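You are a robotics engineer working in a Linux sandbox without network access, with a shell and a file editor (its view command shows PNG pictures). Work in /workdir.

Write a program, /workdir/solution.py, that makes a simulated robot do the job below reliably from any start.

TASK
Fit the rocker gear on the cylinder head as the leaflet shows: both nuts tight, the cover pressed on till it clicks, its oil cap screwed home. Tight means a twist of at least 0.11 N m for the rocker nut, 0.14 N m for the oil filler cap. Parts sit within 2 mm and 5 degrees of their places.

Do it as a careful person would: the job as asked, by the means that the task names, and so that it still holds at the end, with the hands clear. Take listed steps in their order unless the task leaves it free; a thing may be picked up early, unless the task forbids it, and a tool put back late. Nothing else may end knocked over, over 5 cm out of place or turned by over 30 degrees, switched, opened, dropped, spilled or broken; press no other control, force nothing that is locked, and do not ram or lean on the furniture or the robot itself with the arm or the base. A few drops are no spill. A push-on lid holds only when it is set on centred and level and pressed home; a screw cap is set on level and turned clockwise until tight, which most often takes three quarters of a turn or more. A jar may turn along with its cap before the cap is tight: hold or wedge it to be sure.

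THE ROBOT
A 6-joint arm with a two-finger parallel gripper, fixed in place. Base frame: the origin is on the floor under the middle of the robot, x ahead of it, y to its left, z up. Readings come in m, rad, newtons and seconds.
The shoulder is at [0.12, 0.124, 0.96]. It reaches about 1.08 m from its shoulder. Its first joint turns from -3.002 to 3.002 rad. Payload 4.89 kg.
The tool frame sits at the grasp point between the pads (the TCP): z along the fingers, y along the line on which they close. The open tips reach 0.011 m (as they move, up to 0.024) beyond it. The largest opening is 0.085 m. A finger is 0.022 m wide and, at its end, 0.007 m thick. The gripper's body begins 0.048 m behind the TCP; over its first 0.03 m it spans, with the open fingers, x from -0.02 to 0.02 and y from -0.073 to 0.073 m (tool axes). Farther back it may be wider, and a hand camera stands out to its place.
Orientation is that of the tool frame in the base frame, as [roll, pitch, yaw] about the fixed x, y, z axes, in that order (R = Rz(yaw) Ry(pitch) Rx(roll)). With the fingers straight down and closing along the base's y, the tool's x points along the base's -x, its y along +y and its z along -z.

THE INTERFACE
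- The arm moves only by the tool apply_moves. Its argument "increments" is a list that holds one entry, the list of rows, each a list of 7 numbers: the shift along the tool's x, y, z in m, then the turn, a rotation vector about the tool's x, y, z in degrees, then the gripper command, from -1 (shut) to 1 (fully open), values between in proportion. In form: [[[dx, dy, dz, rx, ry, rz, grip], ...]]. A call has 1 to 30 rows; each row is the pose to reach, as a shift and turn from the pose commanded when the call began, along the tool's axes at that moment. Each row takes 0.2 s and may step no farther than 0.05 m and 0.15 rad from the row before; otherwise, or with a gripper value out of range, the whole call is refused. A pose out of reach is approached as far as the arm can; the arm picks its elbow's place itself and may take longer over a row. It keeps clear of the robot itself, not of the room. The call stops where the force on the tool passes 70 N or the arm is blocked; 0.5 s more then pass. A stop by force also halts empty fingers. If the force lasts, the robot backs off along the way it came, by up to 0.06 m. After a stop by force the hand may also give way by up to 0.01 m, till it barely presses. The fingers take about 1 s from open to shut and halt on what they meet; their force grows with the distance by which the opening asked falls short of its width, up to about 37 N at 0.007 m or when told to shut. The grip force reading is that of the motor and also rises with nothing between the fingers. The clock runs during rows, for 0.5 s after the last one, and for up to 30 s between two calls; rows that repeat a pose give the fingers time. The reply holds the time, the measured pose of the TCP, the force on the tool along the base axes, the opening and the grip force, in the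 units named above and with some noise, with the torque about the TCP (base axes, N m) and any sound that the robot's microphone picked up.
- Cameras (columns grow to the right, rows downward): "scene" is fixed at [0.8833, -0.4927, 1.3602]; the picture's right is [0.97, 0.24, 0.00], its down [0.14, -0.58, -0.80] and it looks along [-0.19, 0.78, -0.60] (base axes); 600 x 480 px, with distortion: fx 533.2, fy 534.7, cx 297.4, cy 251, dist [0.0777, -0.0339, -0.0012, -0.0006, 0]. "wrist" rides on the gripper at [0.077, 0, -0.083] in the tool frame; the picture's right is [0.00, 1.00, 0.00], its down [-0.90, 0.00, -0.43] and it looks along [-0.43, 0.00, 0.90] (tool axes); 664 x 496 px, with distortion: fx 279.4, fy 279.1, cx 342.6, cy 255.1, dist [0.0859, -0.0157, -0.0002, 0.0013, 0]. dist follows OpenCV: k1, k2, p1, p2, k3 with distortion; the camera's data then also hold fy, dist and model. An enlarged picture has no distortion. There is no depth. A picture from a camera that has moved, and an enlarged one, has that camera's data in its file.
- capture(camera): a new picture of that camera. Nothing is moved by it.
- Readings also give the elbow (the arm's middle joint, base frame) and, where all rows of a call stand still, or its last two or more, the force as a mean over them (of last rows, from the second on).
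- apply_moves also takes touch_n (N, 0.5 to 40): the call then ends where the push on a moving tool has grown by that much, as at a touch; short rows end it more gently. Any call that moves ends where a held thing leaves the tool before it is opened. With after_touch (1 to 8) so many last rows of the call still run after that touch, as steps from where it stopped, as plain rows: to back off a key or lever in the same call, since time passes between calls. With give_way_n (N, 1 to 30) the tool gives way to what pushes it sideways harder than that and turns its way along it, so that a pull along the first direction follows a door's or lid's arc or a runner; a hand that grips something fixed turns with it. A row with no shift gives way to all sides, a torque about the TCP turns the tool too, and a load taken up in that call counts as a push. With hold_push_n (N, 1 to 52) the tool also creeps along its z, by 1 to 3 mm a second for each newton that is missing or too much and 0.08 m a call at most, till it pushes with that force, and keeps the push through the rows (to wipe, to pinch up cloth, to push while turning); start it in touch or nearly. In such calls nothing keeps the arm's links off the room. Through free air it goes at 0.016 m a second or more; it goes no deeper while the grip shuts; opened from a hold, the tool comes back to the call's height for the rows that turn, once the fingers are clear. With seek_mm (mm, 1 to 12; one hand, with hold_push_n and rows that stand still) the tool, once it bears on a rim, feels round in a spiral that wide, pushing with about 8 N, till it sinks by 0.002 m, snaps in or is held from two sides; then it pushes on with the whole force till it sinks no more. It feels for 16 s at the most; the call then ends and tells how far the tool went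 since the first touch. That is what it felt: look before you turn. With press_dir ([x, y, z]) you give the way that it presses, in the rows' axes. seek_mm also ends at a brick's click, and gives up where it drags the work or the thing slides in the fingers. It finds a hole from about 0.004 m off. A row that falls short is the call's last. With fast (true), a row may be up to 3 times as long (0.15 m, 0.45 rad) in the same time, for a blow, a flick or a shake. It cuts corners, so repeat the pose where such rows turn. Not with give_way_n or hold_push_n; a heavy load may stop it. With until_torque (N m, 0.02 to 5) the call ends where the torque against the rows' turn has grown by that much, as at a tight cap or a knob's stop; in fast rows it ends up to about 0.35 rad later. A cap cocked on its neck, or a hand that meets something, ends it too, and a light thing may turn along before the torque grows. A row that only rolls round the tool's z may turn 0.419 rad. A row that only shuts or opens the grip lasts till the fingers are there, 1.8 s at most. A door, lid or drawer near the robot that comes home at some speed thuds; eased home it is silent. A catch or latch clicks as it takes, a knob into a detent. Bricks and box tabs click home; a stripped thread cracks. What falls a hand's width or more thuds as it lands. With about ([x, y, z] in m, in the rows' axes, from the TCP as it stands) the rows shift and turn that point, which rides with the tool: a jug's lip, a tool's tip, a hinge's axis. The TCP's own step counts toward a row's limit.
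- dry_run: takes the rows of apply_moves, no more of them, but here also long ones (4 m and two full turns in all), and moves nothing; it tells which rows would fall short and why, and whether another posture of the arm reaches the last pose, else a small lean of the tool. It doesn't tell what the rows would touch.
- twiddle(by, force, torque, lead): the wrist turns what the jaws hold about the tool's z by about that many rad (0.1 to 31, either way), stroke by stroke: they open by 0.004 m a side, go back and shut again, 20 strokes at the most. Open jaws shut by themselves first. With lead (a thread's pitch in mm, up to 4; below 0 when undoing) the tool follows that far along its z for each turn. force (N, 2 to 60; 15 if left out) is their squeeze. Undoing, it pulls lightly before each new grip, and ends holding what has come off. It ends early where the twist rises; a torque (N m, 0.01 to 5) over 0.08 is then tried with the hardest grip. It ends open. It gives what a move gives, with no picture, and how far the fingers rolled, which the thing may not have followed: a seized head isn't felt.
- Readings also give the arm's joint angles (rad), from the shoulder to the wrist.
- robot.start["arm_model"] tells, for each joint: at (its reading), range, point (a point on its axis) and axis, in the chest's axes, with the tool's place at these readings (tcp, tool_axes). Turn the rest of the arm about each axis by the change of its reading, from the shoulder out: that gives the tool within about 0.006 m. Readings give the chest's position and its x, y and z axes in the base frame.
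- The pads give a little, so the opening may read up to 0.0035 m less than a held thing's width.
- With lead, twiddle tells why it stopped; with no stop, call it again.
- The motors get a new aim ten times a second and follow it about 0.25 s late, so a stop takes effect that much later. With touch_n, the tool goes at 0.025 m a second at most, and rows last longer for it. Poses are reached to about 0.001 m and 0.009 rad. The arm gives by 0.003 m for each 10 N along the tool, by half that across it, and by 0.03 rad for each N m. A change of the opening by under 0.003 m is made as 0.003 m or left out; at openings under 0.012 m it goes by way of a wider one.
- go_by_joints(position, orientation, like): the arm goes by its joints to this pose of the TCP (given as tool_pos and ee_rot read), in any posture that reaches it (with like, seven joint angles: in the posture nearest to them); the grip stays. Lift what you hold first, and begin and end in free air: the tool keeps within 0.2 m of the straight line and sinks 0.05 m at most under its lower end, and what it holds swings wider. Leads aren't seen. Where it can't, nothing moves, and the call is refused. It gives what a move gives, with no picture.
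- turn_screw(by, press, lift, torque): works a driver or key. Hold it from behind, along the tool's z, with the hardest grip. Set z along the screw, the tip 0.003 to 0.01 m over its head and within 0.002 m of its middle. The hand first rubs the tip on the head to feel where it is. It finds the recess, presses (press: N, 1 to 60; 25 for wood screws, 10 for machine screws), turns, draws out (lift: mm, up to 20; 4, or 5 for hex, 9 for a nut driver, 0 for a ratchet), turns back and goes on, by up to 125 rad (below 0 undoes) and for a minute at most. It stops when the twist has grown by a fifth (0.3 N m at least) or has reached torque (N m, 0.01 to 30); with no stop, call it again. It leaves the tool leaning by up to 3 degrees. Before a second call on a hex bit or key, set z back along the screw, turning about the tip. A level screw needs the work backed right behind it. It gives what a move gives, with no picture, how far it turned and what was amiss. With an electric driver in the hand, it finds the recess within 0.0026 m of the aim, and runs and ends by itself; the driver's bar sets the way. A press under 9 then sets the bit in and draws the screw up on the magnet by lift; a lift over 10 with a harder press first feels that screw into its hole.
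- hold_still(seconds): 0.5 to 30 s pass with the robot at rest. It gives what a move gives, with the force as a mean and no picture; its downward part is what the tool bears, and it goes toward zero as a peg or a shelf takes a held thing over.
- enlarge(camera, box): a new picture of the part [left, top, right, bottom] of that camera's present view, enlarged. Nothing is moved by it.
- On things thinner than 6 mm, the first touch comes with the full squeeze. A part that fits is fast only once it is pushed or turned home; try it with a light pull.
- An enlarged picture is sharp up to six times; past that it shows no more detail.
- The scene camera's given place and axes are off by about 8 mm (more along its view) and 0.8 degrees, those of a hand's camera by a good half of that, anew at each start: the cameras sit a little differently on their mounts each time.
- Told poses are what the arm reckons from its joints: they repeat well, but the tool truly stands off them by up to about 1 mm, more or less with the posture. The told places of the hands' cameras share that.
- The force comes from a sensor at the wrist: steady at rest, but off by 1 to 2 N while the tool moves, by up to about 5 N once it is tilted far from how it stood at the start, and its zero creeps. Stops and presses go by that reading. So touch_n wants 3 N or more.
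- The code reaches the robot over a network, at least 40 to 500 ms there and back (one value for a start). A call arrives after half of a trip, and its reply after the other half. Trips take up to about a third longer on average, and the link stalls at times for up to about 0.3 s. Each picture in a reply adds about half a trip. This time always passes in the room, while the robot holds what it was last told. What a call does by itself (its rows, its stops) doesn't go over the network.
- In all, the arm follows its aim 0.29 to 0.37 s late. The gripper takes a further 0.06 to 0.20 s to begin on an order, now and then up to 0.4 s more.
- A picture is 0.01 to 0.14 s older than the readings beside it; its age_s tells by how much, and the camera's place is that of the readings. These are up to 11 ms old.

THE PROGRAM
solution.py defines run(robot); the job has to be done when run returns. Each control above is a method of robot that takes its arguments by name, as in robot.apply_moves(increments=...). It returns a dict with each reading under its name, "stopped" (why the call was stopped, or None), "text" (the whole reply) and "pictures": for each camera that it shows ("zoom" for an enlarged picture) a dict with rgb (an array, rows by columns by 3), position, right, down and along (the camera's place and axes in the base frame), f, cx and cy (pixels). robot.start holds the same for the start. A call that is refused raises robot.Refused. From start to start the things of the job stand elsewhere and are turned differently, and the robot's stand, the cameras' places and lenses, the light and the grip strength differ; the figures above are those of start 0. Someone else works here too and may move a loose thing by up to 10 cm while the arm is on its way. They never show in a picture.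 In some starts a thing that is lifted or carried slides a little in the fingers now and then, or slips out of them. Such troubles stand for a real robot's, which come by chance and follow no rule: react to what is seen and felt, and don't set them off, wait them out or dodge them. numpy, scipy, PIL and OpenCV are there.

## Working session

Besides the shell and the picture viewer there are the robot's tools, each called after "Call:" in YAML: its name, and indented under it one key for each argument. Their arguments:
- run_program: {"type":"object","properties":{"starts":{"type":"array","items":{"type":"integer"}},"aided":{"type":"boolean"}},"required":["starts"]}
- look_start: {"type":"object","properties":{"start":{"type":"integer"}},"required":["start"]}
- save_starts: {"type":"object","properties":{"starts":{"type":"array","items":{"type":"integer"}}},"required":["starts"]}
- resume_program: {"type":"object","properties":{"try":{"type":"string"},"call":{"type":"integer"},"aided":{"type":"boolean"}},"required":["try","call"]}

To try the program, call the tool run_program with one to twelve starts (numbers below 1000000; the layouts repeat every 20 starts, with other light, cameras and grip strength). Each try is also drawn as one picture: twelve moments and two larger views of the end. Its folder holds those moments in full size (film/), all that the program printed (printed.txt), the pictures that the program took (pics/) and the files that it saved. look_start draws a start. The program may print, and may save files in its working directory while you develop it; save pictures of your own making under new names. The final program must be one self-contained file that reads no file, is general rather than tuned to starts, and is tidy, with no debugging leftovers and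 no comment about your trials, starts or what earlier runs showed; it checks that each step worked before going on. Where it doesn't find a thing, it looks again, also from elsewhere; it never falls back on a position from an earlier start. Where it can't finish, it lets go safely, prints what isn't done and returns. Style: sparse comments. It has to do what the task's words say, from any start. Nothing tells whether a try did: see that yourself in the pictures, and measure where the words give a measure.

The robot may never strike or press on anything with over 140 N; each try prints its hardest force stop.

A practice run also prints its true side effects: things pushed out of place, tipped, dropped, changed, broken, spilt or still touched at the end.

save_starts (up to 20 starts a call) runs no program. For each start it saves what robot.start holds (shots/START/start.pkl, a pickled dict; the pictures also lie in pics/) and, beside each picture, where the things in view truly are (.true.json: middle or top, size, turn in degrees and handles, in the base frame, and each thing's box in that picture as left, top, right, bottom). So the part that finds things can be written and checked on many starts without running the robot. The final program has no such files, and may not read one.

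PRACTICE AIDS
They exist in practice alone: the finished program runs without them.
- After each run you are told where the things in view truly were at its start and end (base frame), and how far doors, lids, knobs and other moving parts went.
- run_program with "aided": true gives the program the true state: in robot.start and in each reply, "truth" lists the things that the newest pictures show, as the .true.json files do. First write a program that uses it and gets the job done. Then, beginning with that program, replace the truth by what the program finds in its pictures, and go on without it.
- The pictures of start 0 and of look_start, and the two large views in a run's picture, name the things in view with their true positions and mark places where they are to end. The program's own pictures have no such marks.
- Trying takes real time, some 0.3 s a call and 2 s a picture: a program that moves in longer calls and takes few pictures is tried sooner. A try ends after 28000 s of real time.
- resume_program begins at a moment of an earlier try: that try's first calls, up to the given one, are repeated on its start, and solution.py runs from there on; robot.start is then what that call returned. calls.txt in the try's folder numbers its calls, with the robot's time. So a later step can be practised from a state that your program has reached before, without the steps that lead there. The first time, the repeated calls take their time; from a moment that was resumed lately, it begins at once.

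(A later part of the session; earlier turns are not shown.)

Call:
resume_program:
  try: "014_start48"
  call: 303
  aided: true

```text
start 48: the program ran to its end; ended at 1058 s after 30 calls; force stops 0; side effects: none; picture: runs/018_start48/film.png
truly, at the start (base frame, m): small cylinder head middle [0.43, 0.661, 0.79], turned 0.0 degrees; pushrod guide plate middle [0.265, 0.55, 0.751], turned 0.0 degrees; pushrod middle [0.13, 0.55, 0.772], turned 0.0 degrees; rocker arm middle [0.676, 0.49, 0.74], turned 103.0 degrees; rocker pivot ball middle [0.58, 0.635, 0.745], turned 0.0 degrees; pushrod middle [0.185, 0.55, 0.772], turned 0.0 degrees; rocker arm middle [0.743, 0.565, 0.74], turned -81.0 degrees; rocker pivot ball middle [0.64, 0.635, 0.745], turned 0.0 degrees; cork cover gasket middle [0.205, 0.7, 0.743], turned 0.0 degrees; rocker nut middle [0.755, 0.655, 0.741], turned -135.0 degrees; rocker nut middle [0.44, 0.492, 0.741], turned -58.0 degrees; rocker cover middle [0.612, 0.747, 0.774], turned -162.0 degrees; oil filler cap middle [0.059, 0.571, 0.738], turned -88.0 degrees
truly, at the end (base frame, m): small cylinder head middle [0.43, 0.661, 0.79], turned 0.0 degrees; pushrod guide plate middle [0.431, 0.683, 0.807], turned 0.0 degrees; pushrod middle [0.452, 0.692, 0.786], turned 15.0 degrees; rocker arm middle [0.408, 0.671, 0.831], turned 0.0 degrees; rocker pivot ball middle [0.408, 0.673, 0.833], turned -11.0 degrees; pushrod middle [0.409, 0.693, 0.786], turned 27.0 degrees; rocker arm middle [0.452, 0.671, 0.831], turned -1.0 degrees; rocker pivot ball middle [0.452, 0.672, 0.833], turned 17.0 degrees; cork cover gasket middle [0.431, 0.669, 0.793], turned 0.0 degrees; rocker nut middle [0.452, 0.673,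 0.848], turned -21.0 degrees; rocker nut middle [0.408, 0.673, 0.848], turned 38.0 degrees; rocker cover middle [0.612, 0.747, 0.774], turned -162.0 degrees; oil filler cap middle [0.058, 0.571, 0.738], turned -87.0 degrees; cylinder head board middle [0.43, 0.655, 0.741], turned 0.0 degrees; cylinder head leaflet middle [0.45, 0.969, 0.853], turned 5.0 degrees
```

```bash
cd /workdir && cat src/d_arm.py src/h_job.py
```

```text
# ---------------------------------------------------------------- the arm

class Trouble(Exception):
    pass


class Stuck(Exception):
    """A trouble that another try won't mend."""


CAMERA = pose((0.077, 0, -0.083), turn((0, -np.arcsin(0.43), 0)) @ turn((0, 0, np.pi / 2)))
WIDEST = 0.085
ROLL_LIMIT = 2.9
Posture = namedtuple("Posture", "stretch rear roll level joints")


class Arm:
    def __init__(self, robot):
        self.robot = robot
        model = robot.start["arm_model"]
        point, axis = np.array(model["point"]) + robot.start["chest position"], np.array(model["axis"])
        self.base = point[0]
        self.upper, self.fore = (norm(np.cross(point[b] - point[a], axis[1])) for a, b in ((1, 3), (3, 4)))
        self.side = (point[5] - point[0]) @ axis[1]
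        self.wrist = abs((point[6] - point[5]) @ axis[5])
        self.hand = (np.add(model["tcp"], robot.start["chest position"]) - point[5]) @ axis[6]
        self.grip, self.holding, self.heard = 1.0, False, ""
        self.lens, self.mount = View(robot.start["pictures"]["wrist"]), np.eye(4)
        self.read(robot.start)
        self.aim = self.tool
        self.bias = self.lens.told[:3, 3] - (self.tool @ CAMERA)[:3, 3]

    def read(self, reply):
        self.reply = reply
        self.tool = pose(reply["tool_pos"], Rotation.from_euler("xyz", reply["ee_rot"]).as_matrix())
        self.force, self.opening = np.array(reply["force"]), reply["opening"]
        self.heard += reply["text"].partition("heard:")[2]
        return reply

    def posture(self, T):
        """For tool poses: the share of the arm's length that they need, how far the upper arm leans back,
        the last joint's angle, the tool's x where that angle is zero, and the places of the wrist's joints."""
        z = T[..., :3, 2]
        knuckle = T[..., :3, 3] - self.hand * z
        d = knuckle - self.base
        reach = np.maximum(np.hypot(d[..., 0], d[..., 1]), self.side)
        heading = np.arctan2(d[..., 1], d[..., 0]) - np.arcsin(self.side / reach)
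        hinge = np.stack([-np.sin(heading), np.cos(heading), 0 * heading], -1)
        level = np.cross(hinge, z)
        level = level / np.maximum(norm(level, axis=-1, keepdims=True), 1e-9)
        wrist = knuckle + self.wrist * level
        d = wrist - self.side * hinge - self.base
        span = norm(d, axis=-1)
        bend = np.arccos(np.clip((self.upper ** 2 + span ** 2 - self.fore ** 2) / (2 * self.upper * span), -1, 1))
        rear = bend - np.arctan2((d * np.cross(hinge, UP)).sum(-1), d[..., 2])
        roll = np.arctan2(-(T[..., :3, 1] * level).sum(-1), (T[..., :3, 0] * level).sum(-1))
        return Posture(span / (self.upper + self.fore), rear, roll, level, np.stack([knuckle, wrist, d + self.base], -2))

    def strain(self, T):
        """What a tool pose costs; infinite where the arm can't take it."""
        stretch, rear, roll, _, _ = self.posture(T)
        lean = np.arccos(np.clip(-T[..., 2, 2], -1, 1))
        cost = (0.6 * lean ** 2 + 0.03 * roll ** 2 + np.maximum(np.abs(roll) - 2.6, 0)
                + 25 * np.maximum(stretch - 0.965, 0) + 10 * np.maximum(0.35 - stretch, 0) + 5 * np.maximum(rear, 0))
        possible = (0.28 < stretch) & (stretch < 0.992) & (rear < rad(10)) & (np.abs(roll) < ROLL_LIMIT) & (lean < rad(56))
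        return np.where(possible, cost, np.inf)

    def rolled(self, place, z, roll):
        level = self.posture(pose(place, np.c_[z, z, z])).level
        x = turn(z * roll) @ level
        return pose(place, np.c_[x, np.cross(z, x), z])

    def within_reach(self, T):
        """T, moved towards the robot or away from it as far as the arm needs."""
        inward = unit((self.base - T[:3, 3]) * (1, 1, 0))
        for _ in range(200):
            stretch = self.posture(T).stretch
            if 0.27 < stretch < 0.994:
                break
            T = moved(T, inward * 0.003 * np.sign(stretch - 0.5))
        return T

    def line(self, A, B, step=0.04):
        """Poses from A to B, turning the way that the last joint allows."""
        roll_a, roll_b = self.posture(A).roll, self.posture(B).roll
        lean = turn_of(swing(A[:3, 2], B[:3, 2]))
        count = int(np.ceil(max(norm(B[:3, 3] - A[:3, 3]) / step, (abs(roll_b - roll_a) + norm(lean)) / 0.13, 1)))
        while True:
            poses = [self.rolled(A[:3, 3] + s * (B[:3, 3] - A[:3, 3]), turn(s * lean) @ A[:3, 2],
                                 roll_a + s * (roll_b - roll_a)) for s in np.arange(1, count + 1) / count]
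            if max(norm(gap(a, b)[3:]) for a, b in zip([A] + poses, poses)) < 0.145:
                return poses
            count += 1 + count // 8

    def follow(self, poses, **options):
        """Sends the poses as rows. Returns whether a touch or a twist that was asked for ended it."""
        for k in range(0, len(poses), 30):
            steps = [inv(self.aim) @ T for T in poses[k:k + 30]]
            rows = [[float(v) for v in (*S[:3, 3], *np.degrees(turn_of(S[:3, :3])), self.grip)] for S in steps]
            reply = self.read(self.robot.apply_moves(increments=[rows], **options))
            self.aim = poses[k:k + 30][-1]
            off = gap(self.aim, self.tool)
            if reply["stopped"] or "out of reach" in reply["text"]:
                self.aim = self.tool
            elif norm(self.force) < 4:
                self.aim = nudged(self.aim, (0.3 if norm(off[:3]) < 0.004 else 0.9) * off)
            why = reply["stopped"] or ""
            if self.holding and ("left" in why or "slip" in why or self.opening < (self.grip + 1) * WIDEST / 2 + 0.0007):
                self.holding = False
                raise Trouble("the part left the fingers")
            if "as was asked" in why:
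                return True
            if why or "out of reach" in reply["text"]:
                raise Trouble("the arm was stopped: " + (why or "out of reach"))
        return False

    def go(self, *targets, step=0.04, rest=1, **options):
        poses = [self.aim]
        for T in targets:
            poses += [self.within_reach(P) for P in self.line(poses[-1], T, step)]
        return self.follow(poses[1:] + poses[-1:] * rest, **options)

    def shift(self, by, **options):
        return self.go(moved(self.aim, by), **options)

    def close_in(self, T, point, way, strides=(4, 2.7, 1.3, 0), **options):
        """Comes to T along way in short strides, correcting a point of the tool after each."""
        for stride in strides:
            target = moved(T, way * stride * MM)
            if self.go(target, step=0.005, rest=2, **options):
                return True
            self.aim = moved(self.aim, 0.4 * (apply(self.tool, point) - apply(self.aim, point)))
        return False

    def jaws(self, opening):
        self.grip = float(np.clip(2 * opening / WIDEST - 1, -1, 1))
        self.follow([self.aim] * 3)

    def call(self, name, **arguments):
        reply = self.read(getattr(self.robot, name)(**arguments))
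        self.aim = self.tool
        return reply

    def picture(self, points=None):
        """A picture from the hand's camera, enlarged to show the points if they are given."""
        size, reply = self.lens.size, None
        if points is not None:
            pixels = self.lens.project(points, self.tool @ CAMERA @ self.mount)
            low, high = np.clip(pixels.min(0), 0, size), np.clip(pixels.max(0), 0, size)
            half = size / 2 * max(((high - low) / size).max() * 1.06, 1 / 6)
            if half[0] < 0.42 * size[0]:
                middle = np.clip((low + high) / 2, half, size - half)
                reply = self.robot.enlarge(camera="wrist", box=[int(v) for v in (*(middle - half), *(middle + half))])
        reply = reply or self.robot.capture(camera="wrist")
        if "tool_pos" in reply:
            self.read(reply)
        view = View(reply["pictures"].get("zoom") or reply["pictures"]["wrist"])
        self.bias = 0.85 * self.bias + 0.15 * (view.told[:3, 3] - (self.tool @ CAMERA)[:3, 3])
        view.told = moved(view.told, -self.bias)
        view.tool, view.framed = view.told @ inv(CAMERA), points
        view.hand = [(hand_model(round(self.opening / MM)), view.tool)]
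        view.correct(self.mount)
        return view

    def scene(self):
        return View(self.robot.capture(camera="scene")["pictures"]["scene"])


# ---------------------------------------------------------------- handling

def nearest_seat(kind, seat, T):
    """The seat, turned about its axis as near to T as the part's shape allows."""
    yaw = yaw_of(inv(seat) @ T)
    if kind.turns and not kind.pitch:
        yaw -= wrap(yaw, 2 * np.pi / kind.turns)
    return seat @ flat(0, 0, 0, yaw)


class Handler(Finder):
    def approach(self, tool, opening):
        self.arm.jaws(opening)
        self.travel(self.arm.within_reach(tool))

    def pick(self, thing, plan):
        arm, width, name = self.arm, plan.grasp.width, thing.kind.name
        rise = way_up(plan.pick)
        self.approach(moved(plan.pick, rise * 0.04), width + 2 * plan.spare)
        if self.glance(arm.picture(surround(thing.model, thing.T, 0.008)), thing, 2) is None:
            raise Trouble("the %s has moved" % name)
        if arm.close_in(plan.pick, np.zeros(3), rise, (3, 0), touch_n=5) and norm(gap(arm.tool, plan.pick)[:3]) > 0.002:
            raise Trouble("the fingers met something on the way to the " + name)
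        if 0 < apply(plan.pick, tip_corners(width))[:, 2].min() - lowest(thing.model, thing.T) < 0.002:
            arm.shift(-rise * 0.002, step=0.001, touch_n=3)  # a low grasp: down to what the part lies on
        arm.jaws(width - 0.008)
        if not max(width - 0.0045, 0.0007) < arm.opening < width + 0.003:
            arm.jaws(width + 2 * plan.spare)
            raise Trouble("the fingers missed the " + name)
        self.held, self.width, arm.holding = thing, width, True
        off = (inv(arm.tool) @ plan.pick)[:3, 3]
        self.in_hand = moved(inv(plan.grasp.tool), off * (1, 0, 1))
        arm.go(arm.within_reach(moved(arm.aim, UP * 0.04)), step=0.01)

    def let_go(self):
        self.held.T = self.arm.tool @ self.in_hand
        self.held, self.arm.holding = None, False
        self.arm.jaws(max(self.width + 0.008, 0.013))

    def back_off(self):
        arm = self.arm
        arm.go(arm.within_reach(moved(arm.aim, way_up(arm.aim) * 0.045)), step=0.01)

    def sight(self, target=None):
        """Measures how the part sits in the fingers and, with the target in the picture, the head."""
        arm, model = self.arm, self.held.model
        points = surround(model, arm.tool @ self.in_hand, 0.008)
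        view = arm.picture(points if target is None else np.r_[points, surround(model, target, 0.006)])
        T, axes = view.tool @ self.in_hand, view.tool[:3, :3]
        found = fit(model, T, [view], spread((0.6, 0.3, 0.3), (0.5, 0.5, 1), axes), reaches=(1.4, 1, 0.7, 0.5, 0.4))
        pads = apply(view.tool, (0, 0, tip_of(self.width) - 0.004))
        slid = search(model, [pivoted(T, pads, axes[:, 1] * rad(a)) for a in range(-24, 25, 4)], [view],
                      grid(8, 0, 12, 0.7, axes), 0.7)
        slid = best_fit(model, slid, [view], spread((3, 0.3, 3), (0.5, 6, 1), axes))
        if slid.quality > found.quality + 0.08:
            found = slid
        self.in_hand = inv(view.tool) @ found.T
        if target is not None:
            self.head = fit(HEAD, self.head, [view], spread((0.4, 0.4, 0.15), 0.05),
                            self.solids()[3:] + [(model, found.T)], (1, 0.7, 0.5, 0.4)).T

    def set_down(self, goal):
        arm = self.arm
        self.carry(arm.within_reach(moved(goal @ inv(self.in_hand), UP * 0.03)))
        self.sight()
        tool = goal @ inv(self.in_hand)
        if not arm.go(moved(tool, UP * 0.005), step=0.005, touch_n=4):
            arm.go(moved(tool, -UP * 0.004), step=0.001, touch_n=3)
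        self.let_go()
        self.back_off()

    def put_aside(self):
        """Sets the held part down on a free place, the way up that it is."""
        arm, thing = self.arm, self.held
        thing.T = arm.tool @ self.in_hand
        goals = [stood(thing.model, turn(UP * yaw) @ thing.T[:3, :3], spot)
                 for spot in self.free_spots(thing) for yaw in rad(np.arange(0, 360, 30))]
        self.set_down(min(goals, key=lambda T: arm.strain(T @ inv(self.in_hand))))

    def rearrange(self, thing):
        """Moves a part that can't go straight to its seat to a free place: upright if that can be,
        else with its top to the robot, from where the next grip can stand it up."""
        kind = thing.kind
        for rest in kind.rests:
            turned = [turn(UP * yaw) @ rest @ T[:3, :3] for yaw in rad(np.arange(0, 360, 30))
                      for T in spun(np.eye(4), 1 if rest[2, 2] > 0.99 else kind.turns or 12)]
            for height in (0, 0.004, 0.008):
                for spot in self.free_spots(thing):
                    inward = unit((self.arm.base - spot) * (1, 1, 0))
                    goals = [stood(kind.model, R, spot + UP * height) for R in turned
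                             if abs(R[2, 2]) > 0.5 or R[:, 2] @ inward > 0.6]
                    plan = self.plan(thing, goals, 0.03)
                    if plan:
                        self.pick(thing, plan)
                        thing.rests = kind.rests if tilt_of(thing.T) > 1 else thing.rests
                        return self.set_down(plan.goal)
        raise Trouble("there is no way to grip the " + kind.name)

    def fetch(self, thing, step):
        """Brings a part to over its seat."""
        arm, kind = self.arm, thing.kind
        for _ in range(5):
            goals = spun(moved(self.head @ step.seat, UP * step.release), 24 if kind.pitch else kind.turns or 24)
            plan = self.plan(thing, goals, step.entry + 0.02, kind.pitch > 0)
            if plan:
                break
            self.rearrange(thing)
            self.find(thing)
        else:
            raise Trouble("the %s can't be stood upright" % kind.name)
        self.pick(thing, plan)
        goal = plan.goal
        if kind.pitch:
            goal = min(goals, key=lambda T: abs(arm.posture(T @ plan.grasp.tool).roll + 2.3))
        rise = max(self.head[2, 3] + 0.14 - goal[2, 3], step.entry + 0.02)
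        self.carry(moved(goal, UP * rise) @ inv(self.in_hand))
        self.sight()


# ---------------------------------------------------------------- the job

class Job(Handler):
    def seat_for(self, step, height):
        return moved(nearest_seat(step.kind, self.head @ step.seat, self.arm.tool @ self.in_hand), UP * height)

    def tool_for(self, step, height):
        return self.seat_for(step, height) @ inv(self.in_hand)

    def height(self, step):
        return (self.arm.tool @ self.in_hand)[2, 3] - (self.head @ step.seat)[2, 3]

    def lower(self, step, height, force, pace=0.002):
        return self.arm.go(moved(self.arm.aim, UP * (height - self.height(step))), step=pace, touch_n=force)

    def insert(self, step):
        """Enters the held part; where it meets the rim of its hole, tries a little to the side."""
        arm = self.arm
        for aside in ((0, 0), (0, 0), (0.9, 0), (-0.9, 0), (0, 0.9), (0, -0.9), (1.8, 0), (-1.8, 0)):
            arm.go(moved(arm.aim, UP * max(step.entry + 0.006 - self.height(step), 0)),
                   self.tool_for(step, step.entry + 0.008), step=0.005, touch_n=6)
            self.sight(self.seat_for(step, step.entry))
            free = arm.force
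            arm.close_in(self.tool_for(step, step.entry + 0.001) @ mm(*aside, 0), self.in_hand[:3, 3], UP, touch_n=4)
            self.lower(step, step.entry - 0.005, 4, 0.001)
            if self.catch_thread(step, free) if step.kind.pitch else self.height(step) < step.entry - 0.003:
                return free
        raise Trouble("the %s doesn't go in" % step.kind.name)

    def slide_home(self, step, free):
        arm = self.arm
        for _ in range(4):
            self.lower(step, step.release - 0.003, 8)
            if self.height(step) < step.release + 0.002:
                break
            arm.shift((arm.force - free).clip(-6, 6) * (1, 1, 0) * 0.15 * MM + UP * 0.001)

    def catch_thread(self, step, free):
        """Gives the part its first half turn. Returns whether it then holds against a light pull."""
        arm = self.arm
        start, axis = arm.aim, (arm.tool @ self.in_hand)[:3, 3]
        arm.follow([moved(pivoted(start, axis, -UP * a), -UP * (1 + step.kind.pitch * a / (2 * np.pi)) * MM)
                    for a in np.arange(0, 3.2, 0.14)])
        rest = moved(arm.tool, -UP * 0.0002)
        arm.go(moved(rest, UP * 0.002), step=0.001, rest=3)
        if arm.force[2] - free[2] < -2:
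            arm.go(rest)
            return True
        arm.go(moved(start, UP * 0.008) @ inv(start) @ arm.aim, moved(start, UP * 0.008))
        return False

    def tighten(self, thing, step):
        """Screws the part down, with the hand square on its axis, till it is tight."""
        arm, kind, seat = self.arm, step.kind, self.head @ step.seat
        part = flat(*seat[:2, 3], thing.T[2, 3], yaw_of(thing.T))
        grasp = min((g for g in kind.grasps if g.square and not g.cost),
                    key=lambda g: norm(gap(arm.tool, part @ g.tool)[3:]))
        if norm(gap(arm.tool, part @ grasp.tool)[:3]) > 0.01:
            self.approach(moved(part @ grasp.tool, UP * 0.04), grasp.width + 0.008)
        arm.go(part @ grasp.tool, step=0.005, touch_n=5)
        for _ in range(6):
            turns = (thing.T[2, 3] - seat[2, 3] + 0.003) / MM / kind.pitch
            if turns < 0.2:
                break
            reply = arm.call("twiddle", by=float(min(2 * np.pi * turns, 31)), force=20, torque=kind.torque, lead=kind.pitch)
            thing.T = arm.tool @ inv(grasp.tool)
            if "rose to the torque" in reply["text"]:
                return
        raise Trouble("the %s doesn't come tight" % kind.name)

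    def press(self, free):
        """Pushes the held part down till it clicks."""
        arm = self.arm
        for _ in range(16):
            clicked = "snap" in arm.heard or "click" in arm.heard
            if arm.force[2] - free[2] > (30 if clicked else 52):
                break
            arm.shift(-UP * 0.002)
        arm.go(moved(arm.tool, UP * 0.0003))
        if "snap" not in arm.heard and "click" not in arm.heard:
            raise Trouble("the %s doesn't click" % self.held.kind.name)

    def hang_gasket(self, step):
        """Lowers the gasket over the rim, its far side first, till the inner finger meets the rim."""
        arm = self.arm
        arm.go(self.tool_for(step, 0.06), step=0.01, touch_n=6)
        self.sight(self.seat_for(step, step.entry))
        tool = self.tool_for(step, step.entry + 0.0005)
        far = unit(((tool @ self.in_hand)[:3, 3] - tool[:3, 3]) * (1, 1, 0))
        tool = pivoted(tool, apply(tool, (0, 0, tip_of(self.width))), np.cross(UP, far) * rad(5))
        if arm.go(moved(tool, UP * 0.014), step=0.01, touch_n=6):
            raise Trouble("the gasket met something")
        arm.close_in(moved(tool, UP * 0.008), self.in_hand[:3, 3], UP, touch_n=4)
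        arm.go(moved(tool, -UP * 0.002), step=0.001, touch_n=3)

    def nudge_gasket(self, thing):
        """Where the gasket hangs on the rim, pushes it in from the side on which it overhangs the deck."""
        arm, solids, half = self.arm, self.solids(thing), HEAD.solids[1].most[:2]
        ring = apply(inv(self.head) @ thing.T, GASKET.skin())
        outward = max(np.r_[np.eye(2), -np.eye(2)], key=lambda n: (ring[:, :2] @ n).max() - half @ np.abs(n))
        over = np.maximum(ring[:, :2] @ outward - half @ np.abs(outward), 1e-9)
        spot = np.average(ring[:, :2], 0, over ** 3) * (1 - np.abs(outward)) + outward * (half + 0.011)
        tips = apply(self.head, np.r_[spot, 0.054])
        outward = self.head[:3, :2] @ outward
        tools = [pose(tips + UP * tip_of(0), np.c_[x, np.cross(-UP, x), -UP]) for x in (outward, -outward)]
        start = min((moved(T, outward * (over.max() + 0.005)) for T in tools), key=arm.strain)
        if np.isinf(arm.strain(start)) or self.room_to_grip(start, 0, 0, solids) < 0.001:
            raise Trouble("the gasket's edge can't be reached")
        self.approach(moved(start, UP * 0.04), 0)
        if arm.go(start, step=0.005, touch_n=5):
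            raise Trouble("the fingers met something beside the gasket")
        arm.shift(-outward * (over.max() + 0.0065), step=0.001, touch_n=4)
        arm.shift(outward * 0.005, step=0.005)

    def place(self, step):
        self.arm.heard = ""
        if step.kind is CORK_GASKET:
            self.hang_gasket(step)
        elif step.kind is ROCKER_COVER:
            self.press(self.insert(step))
        elif step.kind.pitch:
            self.insert(step)
        else:
            self.slide_home(step, self.insert(step))
        self.let_go()

    def within(self, T, step, height):
        """Whether a pose is on the step's seat, or up to height over it."""
        off = gap(nearest_seat(step.kind, self.head @ step.seat, T), T)
        return norm(off[:2]) < 0.0015 and -0.0015 < off[2] < height and norm(off[3:]) < rad(4)

    def seated(self, thing, step):
        """Whether the part is seen in its place. Its pose is left as it was seen."""
        kind, others = thing.kind, self.solids(thing)[2:]
        seat = thing.T = nearest_seat(kind, self.head @ step.seat, thing.T)
        poses = spun(seat, 72)[:12] if kind is ROCKER_NUT else [seat]
        views = [self.arm.picture(surround(thing.model, seat, 0.012))]
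        for needed in (0.6, 0.55, 0.5):
            found = search(thing.model, poses, views, grid(0, 0, 10, 0.7) + UP * 0.008, 0.8, others, 2)
            found = best_fit(thing.model, found, views, spread((0.7, 0.7, 4), 3), others)
            if found.quality > needed and self.within(found.T, step, 0.0015):
                thing.T = found.T
                return True
            if len(views) < 3:
                views.append(self.look(thing, views))
        thing.T = found.T
        return False

    def fallen(self, thing, T):
        while clearance(apply(moved(T, -UP * 0.003), thing.model.skin()), self.solids(thing)) > -0.0015:
            T = moved(T, -UP * 0.002)
        return T

    def recover(self):
        """Gets the hand clear and empty after a trouble. A part that slipped out did so a little way back."""
        arm, thing = self.arm, self.held
        if thing and not arm.holding:
            taken = thing.T
            self.let_go()
            back = gap(thing.T, taken) * (1, 1, 0, 1, 1, 1)
            rows = max(norm(back[:2]) / CARRY_STEP, norm(back[3:]) / 0.13, 1)
            thing.guesses = [self.fallen(thing, nudged(thing.T, back * min(k / rows, 1))) for k in (0, 1, 2)] + [taken]
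            thing.T, thing.rests, thing.lost = thing.guesses[1], thing.kind.rests, True
        self.back_off()
        if self.held:
            self.put_aside()

    def attempt(self, thing, step):
        """Does what is left to do of a step. Returns whether it is done."""
        kind = step.kind
        self.find(thing)
        if not (kind.pitch or kind is ROCKER_COVER) and self.within(thing.T, step, 0.0015):
            return True
        off = gap(nearest_seat(kind, self.head @ step.seat, thing.T), thing.T)
        if kind is CORK_GASKET and norm(off[:2]) < 0.014 and off[2] < 0.025 and norm(off[3:]) < rad(20):
            self.nudge_gasket(thing)
        elif not (kind.pitch and self.within(thing.T, step, step.entry - 0.001)):
            self.fetch(thing, step)
            self.place(step)
        if kind.pitch:
            self.tighten(thing, step)
        self.back_off()
        return self.seated(thing, step)

    def disturbed(self, thing):
        """Looks the head over. Returns whether a fitted part has left its place, and so is to do again."""
        view = self.remembered(self.head[:3, 3])
        if thing.middle[2] > self.head[2, 3] + 0.055:
            return False
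        for other in self.things:
            if other.step:
                T = self.glance(view, other, 1)
                if (T is None or not self.within(T, other.step, 0.003)) and not self.seated(other, other.step):
                    print("the %s has left its place" % other.kind.name)
                    other.step = None
                    return True
        return False

    def left(self):
        return [step for step in STEPS if not any(thing.step is step for thing in self.things)]

    def do(self, step):
        thing = min((t for t in self.things if t.kind is step.kind and not t.step),
                    key=lambda t: t.lost + norm(t.middle - self.head[:3, 3]))
        self.references, shaken = [], False
        for _ in range(8):
            try:
                if shaken:
                    self.recover()
                shaken = False
                if self.disturbed(thing):
                    return
                if self.attempt(thing, step):
                    thing.step = step
                    return
            except (Trouble, self.arm.robot.Refused) as trouble:
                print("%s; trying again" % trouble)
                shaken = True
        raise Stuck("the %s can't be brought to its place" % step.kind.name)

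    def work(self):
        self.survey()
        for _ in range(len(STEPS) + 6):
            self.do(self.left()[0])
            if not self.left():
                return
        raise Stuck("parts keep leaving their places")

    def retire(self):
        arm = self.arm
        if self.held:
            self.recover()
        if self.head is not None:
            arm.go(arm.within_reach(moved(arm.aim, UP * max(self.head[2, 3] + 0.3 - arm.aim[2, 3], 0))))


def run(robot):
    job = Job(robot)
    try:
        job.work()
    except Exception as trouble:
        print("Stopped: %s. Not fitted: %s." % (trouble, ", ".join(step.kind.name for step in job.left())))
    try:
        job.retire()
    except (Trouble, robot.Refused) as trouble:
        print("The hand couldn't be cleared: %s." % trouble)
```

```bash
cd /workdir && cat runs/018_start48/printed.txt | tail -40; ls runs/018_start48 | head -30
```

```text
calls.txt
cp_9.pkl
film
film.png
log.txt
ov03121_loc.jpg
ov03122_loc.jpg
ov03213_sight.jpg
ov03234_sight.jpg
ov03325_seat.jpg
pics
printed.txt
solution.py
```

```bash
cd /workdir && cat src/e_bench.py src/f_look.py
```

```text
# ---------------------------------------------------------------- the bench and the ways about it

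class Thing:
    def __init__(self, kind, T):
        self.kind, self.model, self.T = kind, kind.model, T
        self.step, self.lost, self.guesses = None, False, []
        self.rests = kind.rests if kind is ROCKER_NUT else kind.rests[:1]

    @property
    def middle(self):
        return apply(self.T, self.model.middle)


Plan = namedtuple("Plan", "grasp pick goal spare")
CARRY_HEIGHT, CARRY_STEP = 0.035, 0.02


def distances(points, solids, far=0.03):
    centre = points.mean(0)
    radius = norm(points - centre, axis=1).max()
    least = np.full(len(points), far)
    for model, T in solids:
        if norm(apply(T, model.middle) - centre) < radius + model.radius + far:
            least = np.minimum(least, model.distance(apply(inv(T), points), far))
    return least


def clearance(points, solids, slack=0.0):
    return (distances(points, solids, 0.03 + np.max(slack)) - slack).min()


def way_up(tool):
    """The steepest way out of a grasp that keeps the pads in their planes."""
    return unit(UP - tool[:3, 1] * tool[2, 1])


def lowest(model, T):
    return apply(T, model.corners)[:, 2].min()


def stood(model, R, place):
    """The model turned by R, its middle over place and its lowest point on it."""
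    T = pose(place - R @ model.middle, R)
    return moved(T, UP * (place[2] - lowest(model, T)))


def spun(T, count):
    return [T @ flat(0, 0, 0, 2 * np.pi * k / count) for k in range(count)]


class Bench:
    def __init__(self, robot):
        self.arm = Arm(robot)
        self.board = self.head = None
        self.things, self.references = [], []
        self.held = self.in_hand = None

    def solids(self, *without):
        fixed = [(ROOM, self.board), (BOARD, self.board), (HEAD, self.head)]
        parts = [(t.model, t.T) for t in self.things if not t.lost and t is not self.held and t not in without]
        return [(model, T) for model, T in fixed + parts if T is not None]

    def room(self, tool, opening, solids):
        """The hand's and the wrist's clearance; more is asked of them the farther from the fingertips."""
        skin = hand_skin(round(opening / MM))
        slack = 0.06 * np.maximum(-skin[:, 2] - 0.01, 0)
        return min(clearance(apply(tool, skin), solids, slack),
                   clearance(self.arm.posture(tool).joints, solids[:1], 0.07))

    def room_to_grip(self, tool, width, spare, solids):
        rise = way_up(tool)
        least = self.room(tool, width, solids)
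        for height in (0, 0.008, 0.02, 0.04):
            if least > 0:
                least = min(least, self.room(moved(tool, rise * height), width + 2 * spare, solids) + height / 10)
        return least

    def travel(self, goal):
        """Takes the empty hand to a pose in free air, over whatever stands between."""
        arm, solids = self.arm, self.solids()
        start = arm.aim
        level = max(start[2, 3], goal[2, 3])
        if norm(goal[:2, 3] - start[:2, 3]) > 0.17:
            level = max(level, self.board[2, 3] + 0.125)
        for level in level + np.arange(0, 0.3, 0.015):
            a, b = (moved(T, UP * (level - T[2, 3])) for T in (start, goal))
            if all(self.room(arm.within_reach(T), arm.opening, solids) > 0.012 for T in arm.line(a, b, 0.012)):
                break
        arm.go(a, b, goal)

    def carry(self, goal):
        """Takes the held part to a pose, unhurried and no higher than what stands between asks for."""
        arm, solids, skin = self.arm, self.solids(), self.held.model.skin(6)

        def height(T):
            T = moved(T, UP * (self.board[2, 3] + CARRY_HEIGHT - lowest(self.held.model, T @ self.in_hand)))
            while min(self.room(T, arm.opening, solids), clearance(apply(T @ self.in_hand, skin), solids)) < 0.014:
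                T = moved(T, UP * 0.008)
            return T[2, 3]

        way = [arm.aim] + [arm.within_reach(T) for T in arm.line(arm.aim, goal, CARRY_STEP)]
        heights = np.pad([height(T) for T in way], 1, "edge")
        heights = np.max([heights[:-2], heights[1:-1], heights[2:]], 0)
        arm.go(*[moved(T, UP * (z - T[2, 3])) for T, z in zip(way, heights)], goal, step=CARRY_STEP * 1.01)

    def plan(self, thing, goals, lift, square=False):
        """The best grasp that suits the part both where it lies and at one of the goals."""
        arm, kind = self.arm, thing.kind
        solids = self.solids(thing)

        def strain(tools, outermost, floor, rise):
            raised = tools.copy()
            raised[..., 2, 3] += rise
            above = (tools[..., None, 2, :] * outermost).sum(-1).min(-1) > min(floor, self.board[2, 3]) + 0.0008
            return np.where(above, np.maximum(arm.strain(tools), arm.strain(raised)), np.inf)

        picks = thing.T @ kind.holds
        first = kind.costs + strain(picks, kind.outermost, lowest(thing.model, thing.T), 0.04)
        if square:
            first[[not g.square for g in kind.grasps]] = np.inf
        usable = np.flatnonzero(np.isfinite(first))
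        costs = first[usable, None] + strain(np.array(goals)[None] @ kind.tools[usable, None],
                                             kind.outermost[usable, None], np.inf, lift)
        at_pick, at_goal, best, least = {}, {}, None, np.inf
        for index in np.argsort(costs, axis=None):
            row, column = divmod(index, len(goals))
            if costs[row, column] >= least or len(at_pick) + len(at_goal) > (60 if best else 400):
                break
            grasp, pick = kind.grasps[usable[row]], picks[usable[row]]
            if row not in at_pick:
                at_pick[row] = max((min(self.room_to_grip(pick, grasp.width, spare, solids), 0.7 * spare), spare)
                                   for spare in (0.008, 0.004))
            room, spare = at_pick[row]
            if room < 0.0008:
                continue
            put = goals[column] @ grasp.tool
            key = tuple(np.round(put[:3].ravel(), 3))
            if key not in at_goal:
                at_goal[key] = self.room_to_grip(put, grasp.width, 0.004, solids)
            room = min(room, at_goal[key])
            cost = costs[row, column] + 600 * max(0.0025 - room, 0)
            if room >= 0.0008 and cost < least:
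                best, least = Plan(grasp, pick, goals[column], spare), cost
        return best

    def free_spots(self, thing):
        """Places on the board with room all round, the handiest first."""
        spots = apply(self.board, grid(300, 120, 0, 20))
        solids = self.solids(thing)[2:]
        stands = np.vstack([apply(self.board, s.low) for s in BOARD.solids[2:]]
                           + [apply(T, model.corners) for model, T in solids])
        room = norm(spots[:, None, :2] - stands[:, :2], axis=2).min(1) - thing.model.radius
        cost = (15 * np.maximum(0.1 - room, 0) + norm(spots - thing.middle, axis=1)
                + 4 * np.maximum(np.abs(norm((spots - self.arm.base)[:, :2], axis=1) - 0.66) - 0.1, 0))
        chosen = []
        for k in np.argsort(cost):
            if room[k] > 0.015 and all(norm(spots[k] - spot) > 0.08 for spot in chosen):
                chosen.append(spots[k])
        return chosen[:4]


# ---------------------------------------------------------------- looking

PATCH = Model(Solid(oblong(360, 380, 90), 0, 1, "t"))
DECK = np.r_[HEAD.solids[1].high * (1.2, 1.2, 1), [(0, 0, 0.125)]]
SURE, LIKELY = 0.62, 0.45


def surround(model, T, margin):
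    return (apply(T, model.corners)[:, None] + grid(1, 1, 1, 1) / MM * margin).reshape(-1, 3)


def best_fit(model, found, views, W=FREE, others=()):
    return max((fit(model, T, views, W, others, (3, 2, 1.4, 1, 0.7, 0.5, 0.4)) for _, T in found),
               key=lambda f: f.quality)


def pivoted(T, point, by):
    return pose(point, turn(by)) @ pose(-point) @ T


def levelled(model, found, views, others):
    """The fit with the part flat on a face, if it is nearly so and the pictures allow it."""
    normals = model.solids[0].normals @ found.T[:3, :3].T
    below = normals[normals[:, 2].argmin()]
    if angle(below, -UP) > rad(7):
        return found
    level = pivoted(found.T, apply(found.T, model.middle), turn_of(swing(below, -UP)))
    level = fit(model, level, views, spread(2, (0.03, 0.03, 3)), others, (1, 0.7, 0.5, 0.4))
    return level if level.quality > found.quality - 0.05 else found


def swayed(model, T, degrees):
    return [pivoted(T, apply(T, model.middle), by) for by in grid(1, 1, 1, 1) / MM * rad(degrees)]


def narrowed(model, found, views, shifts, grain, others, keep):
    """The best of the found poses, after trying each turned a little every way."""
    found = [search(model, swayed(model, T, 6), views, shifts, grain, others, 1)[0] for _, T in found]
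    return sorted(found, key=lambda f: -f[0])[:keep]


def tumbled(kind, middle):
    return [pose(middle - R @ kind.model.middle, R) for R in kind.tumbles()]


class Lookout(Bench):
    def viewpoint(self, model, T, distance, earlier, others, slope=0.45):
        """A tool pose from which the model is well seen, and from another side than before."""
        arm, solids = self.arm, self.solids() + [(model, T)]
        middle = apply(T, model.middle)
        outward = unit((middle - arm.base) * (1, 1, 0))
        roll_now = arm.posture(arm.aim).roll
        options = []
        for lean in rad((0, 20, 35)):
            for roll in rad(np.arange(-150, 151, 30)):
                R = arm.rolled(middle, outward * np.sin(lean) - UP * np.cos(lean), roll)[:3, :3]
                for slant in rad((10, 25, 38)):
                    ray = R @ (-np.sin(slant), 0, np.cos(slant))
                    apart = min([angle(ray, middle - view.eye) for view in earlier], default=1.0)
                    for farther in (0, 0.04, 0.09):
                        tool = pose(middle - (distance + farther) * ray - R @ CAMERA[:3, 3], R)
                        cost = (arm.strain(tool) + 0.15 * abs(roll - roll_now) + 4 * max(0.75 - apart, 0)
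                                + 10 * farther + abs(angle(ray, -UP) - slope))
                        options.append((float(cost), tool))
        best, least = None, np.inf
        for cost, tool in sorted(options, key=lambda o: o[0]):
            if cost >= least:
                break
            if min(self.room(tool, opening, solids) for opening in (0, WIDEST)) > 0.018:
                eye = (tool @ CAMERA)[:3, 3]
                points, ways = model.edge_points(apply(inv(T), eye), model.length.sum() / 120)
                end_on = np.abs(ways @ T[:3, :3].T @ unit(middle - eye)) > 0.93
                cost += 4 * (end_on | hidden(apply(T, points), eye, others + [(hand_model(round(arm.opening / MM)), tool)])).mean()
                if cost < least:
                    best, least = tool, cost
        if best is None:
            raise Trouble("there is nowhere to look from")
        return best

    def look(self, thing, earlier=(), margin=0.012):
        self.travel(self.viewpoint(thing.model, thing.T, 0.22, earlier, self.solids(thing)))
        return self.arm.picture(surround(thing.model, thing.T, margin))

    def view_from(self, tool, points):
        self.travel(tool)
        if self.arm.grip < 1:
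            self.arm.jaws(WIDEST)
        return self.arm.picture(points)

    def overview(self, place, earlier=()):
        x, y, _ = apply(inv(self.board), place)
        T = self.board @ flat(np.clip(x, -0.36, 0.36), np.clip(y, -0.12, 0.08), 0)
        return self.view_from(self.viewpoint(PATCH, T, 0.4, earlier, [], 0), apply(T, PATCH.corners))

    def calibrate(self):
        """Finds the head, and the hand camera's true place, from views all round the head."""
        arm, views, seen = self.arm, [], []
        outward = unit((self.head[:3, 3] - arm.base) * (1, 1, 0))
        for roll, lean, heading in ((0, 0, 0), (-75, 25, -90), (-150, 25, 0), (-75, 25, 90),
                                    (0, 20, 0), (75, 25, -90), (150, 0, 0), (75, 25, 90)):
            along = turn(UP * rad(heading)) @ outward * np.sin(rad(lean)) - UP * np.cos(rad(lean))
            middle = apply(self.head, np.array([0, 0, 0.07]))
            R = arm.rolled(middle, along, rad(roll))[:3, :3]
            ray = R @ CAMERA[:3, 2]
            tool = arm.within_reach(pose(middle - (0.22 if views else 0.27) * ray - R @ CAMERA[:3, 3], R))
            if self.room(tool, arm.opening, self.solids()) < 0.015:
                continue
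            self.travel(tool)
            view = arm.picture(apply(self.head, DECK) if views else surround(HEAD, self.head, 0.03))
            turns = (0,) if views else (-3, 0, 3, 177, 180, 183)
            found = search(HEAD, [self.head @ flat(0, 0, 0, rad(a)) for a in turns], [view],
                           grid(18, 18, 24, (1.5, 1.5, 6)), 2.0)
            found = best_fit(HEAD, found, [view], spread(20, (1, 1, 5)))
            if found.quality > 0.4:
                self.head = found.T
                views.append(view)
                seen.append(apply(inv(view.told) @ found.T, HEAD.corners[::20]))
        if len(views) < 4:
            return False

        def misfit(x):
            mount, head = nudged(np.eye(4), x[:6]), nudged(self.head, x[6:])
            return np.r_[np.ravel([apply(v.told @ mount, s) - apply(head, HEAD.corners[::20])
                                   for v, s in zip(views, seen)]), 0.5 * x[:6]]

        x = least_squares(misfit, np.zeros(12), loss="soft_l1", f_scale=0.001).x
        arm.mount, self.head, quality = fit_mount([(HEAD, nudged(self.head, x[6:]))], views, nudged(np.eye(4), x[:6]),
                                                  (2, 1.4, 1, 0.7, 0.5, 0.4, 0.4, 0.3), spread(20, (0.2, 0.2, 5)))
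        return np.median(quality) > 0.5

    def restings(self, kind, place, rest):
        """The poses in which a part may lie about there, on the board, the table or over the edge."""
        x, y, _ = apply(inv(self.board), place)
        beyond = np.abs((x, y)) - BOARD.solids[0].most[:2]
        reach = kind.model.radius + 0.012
        levels = [(np.eye(3), z) for z, possible in ((0, beyond.max() < 0.012), (-BOARD_THICKNESS * MM, beyond.max() > -0.008))
                  if possible]
        for k in (0, 1):
            if abs(beyond[k]) < reach and beyond[1 - k] < reach:
                outward = self.board[:3, k] * np.sign((x, y)[k])
                steepest = min(np.arcsin(min(BOARD_THICKNESS * MM / (0.8 * kind.model.radius), 1)), rad(40))
                levels += [(turn(np.cross(UP, outward) * a), -BOARD_THICKNESS * MM)
                           for a in np.linspace(0, steepest, int(steepest / rad(11)) + 2)[1:]]
        turns = kind.turns if abs(rest[2, 2]) > 0.99 else 1
        yaws = np.arange(0, 360 / turns, 7.5 if kind.model.radius > 0.035 else 12) if turns else [0]
        return [stood(kind.model, tip @ turn((0, 0, rad(yaw))) @ rest, np.r_[place[:2], self.board[2, 3] + z])
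                for tip, z in levels for yaw in yaws]

    def credit(self, thing, found, views):
        """How far a fit is to be trusted: enough of it must show, on all sides, and it must rest on
        something without lying inside it."""
        model, solids = thing.model, self.solids(thing)
        room = distances(apply(found.T, model.skin()), solids)
        sunk = max(np.sqrt(np.mean(np.maximum(-d - 0.001, 0) ** 2)) for d in (room, distances(apply(found.T, model.flesh()), solids)))
        afloat = max(room.min() - 0.003, 0)
        shown = np.mean([len(v.outline(model, found.T, solids[1:])[0]) / len(model.edge_points(apply(inv(found.T), v.eye))[0])
                         for v in views])
        return np.sqrt(found.quality * found.weakest) - 300 * sunk - 30 * afloat - 2 * max(0.35 - shown, 0)

    def best_of(self, thing, found, views):
        """The most trusted fit that comes of the found poses, and its credit."""
        model, others = thing.model, self.solids(thing)[1:]
        reaches = [r for r in (3, 2) if r * MM < 0.12 * model.radius] + [1.4, 1, 0.7, 0.5, 0.4]
        fits = [levelled(model, fit(model, T, views, spread(5, 10), others, reaches), views, others) for _, T in found]
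        return max(((self.credit(thing, f, views), f.T) for f in fits), key=lambda f: f[0])

    def locate(self, thing, guesses=(), needed=SURE):
        """Measures a part's pose from two sides, in doubt from three. Returns whether it is about
        where it was taken to be; right there, less credit will do."""
        kind, model, others = thing.kind, thing.model, self.solids(thing)[1:]
        views = [self.look(thing, margin=0.018)]
        views.append(self.look(thing, views, 0.018))
        found = search(model, [thing.T, *guesses], views, grid(12, 12, 12, (1, 1, 1.5)), 1.0, others, 2)
        for rest in thing.rests:
            found += search(model, self.restings(kind, thing.middle, rest), views, grid(12, 12, 1, 1), 1.0, others, 2)
        credit, T = self.best_of(thing, [(0, thing.T)] + found, views)
        if credit < SURE:
            views.append(self.look(thing, views, 0.022))
            poses = tumbled(kind, thing.middle) if model.radius < 0.03 else swayed(model, thing.T, 14) + swayed(model, T, 14)
            found = search(model, poses + list(guesses), views, grid(14, 14, 24, 2), 1.8, others, 8) + found
            found = narrowed(model, found, views, grid(3, 3, 3, 1), 1.0, others, 6)
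            credit, T = self.best_of(thing, [(0, T)] + found, views)
        as_known = not thing.lost and norm(apply(T, model.middle) - thing.middle) < 0.01
        if credit < (LIKELY if as_known else needed):
            return False
        T = max((T @ twin for twin in kind.twins), key=lambda P: P[2, 2])
        if not kind.turns and 0.1 < tilt_of(T) < 3:
            T = T @ flat(0, 0, 0, np.arctan2(-T[2, 0], T[2, 1]))
        thing.T, thing.lost = T, False
        return True
```

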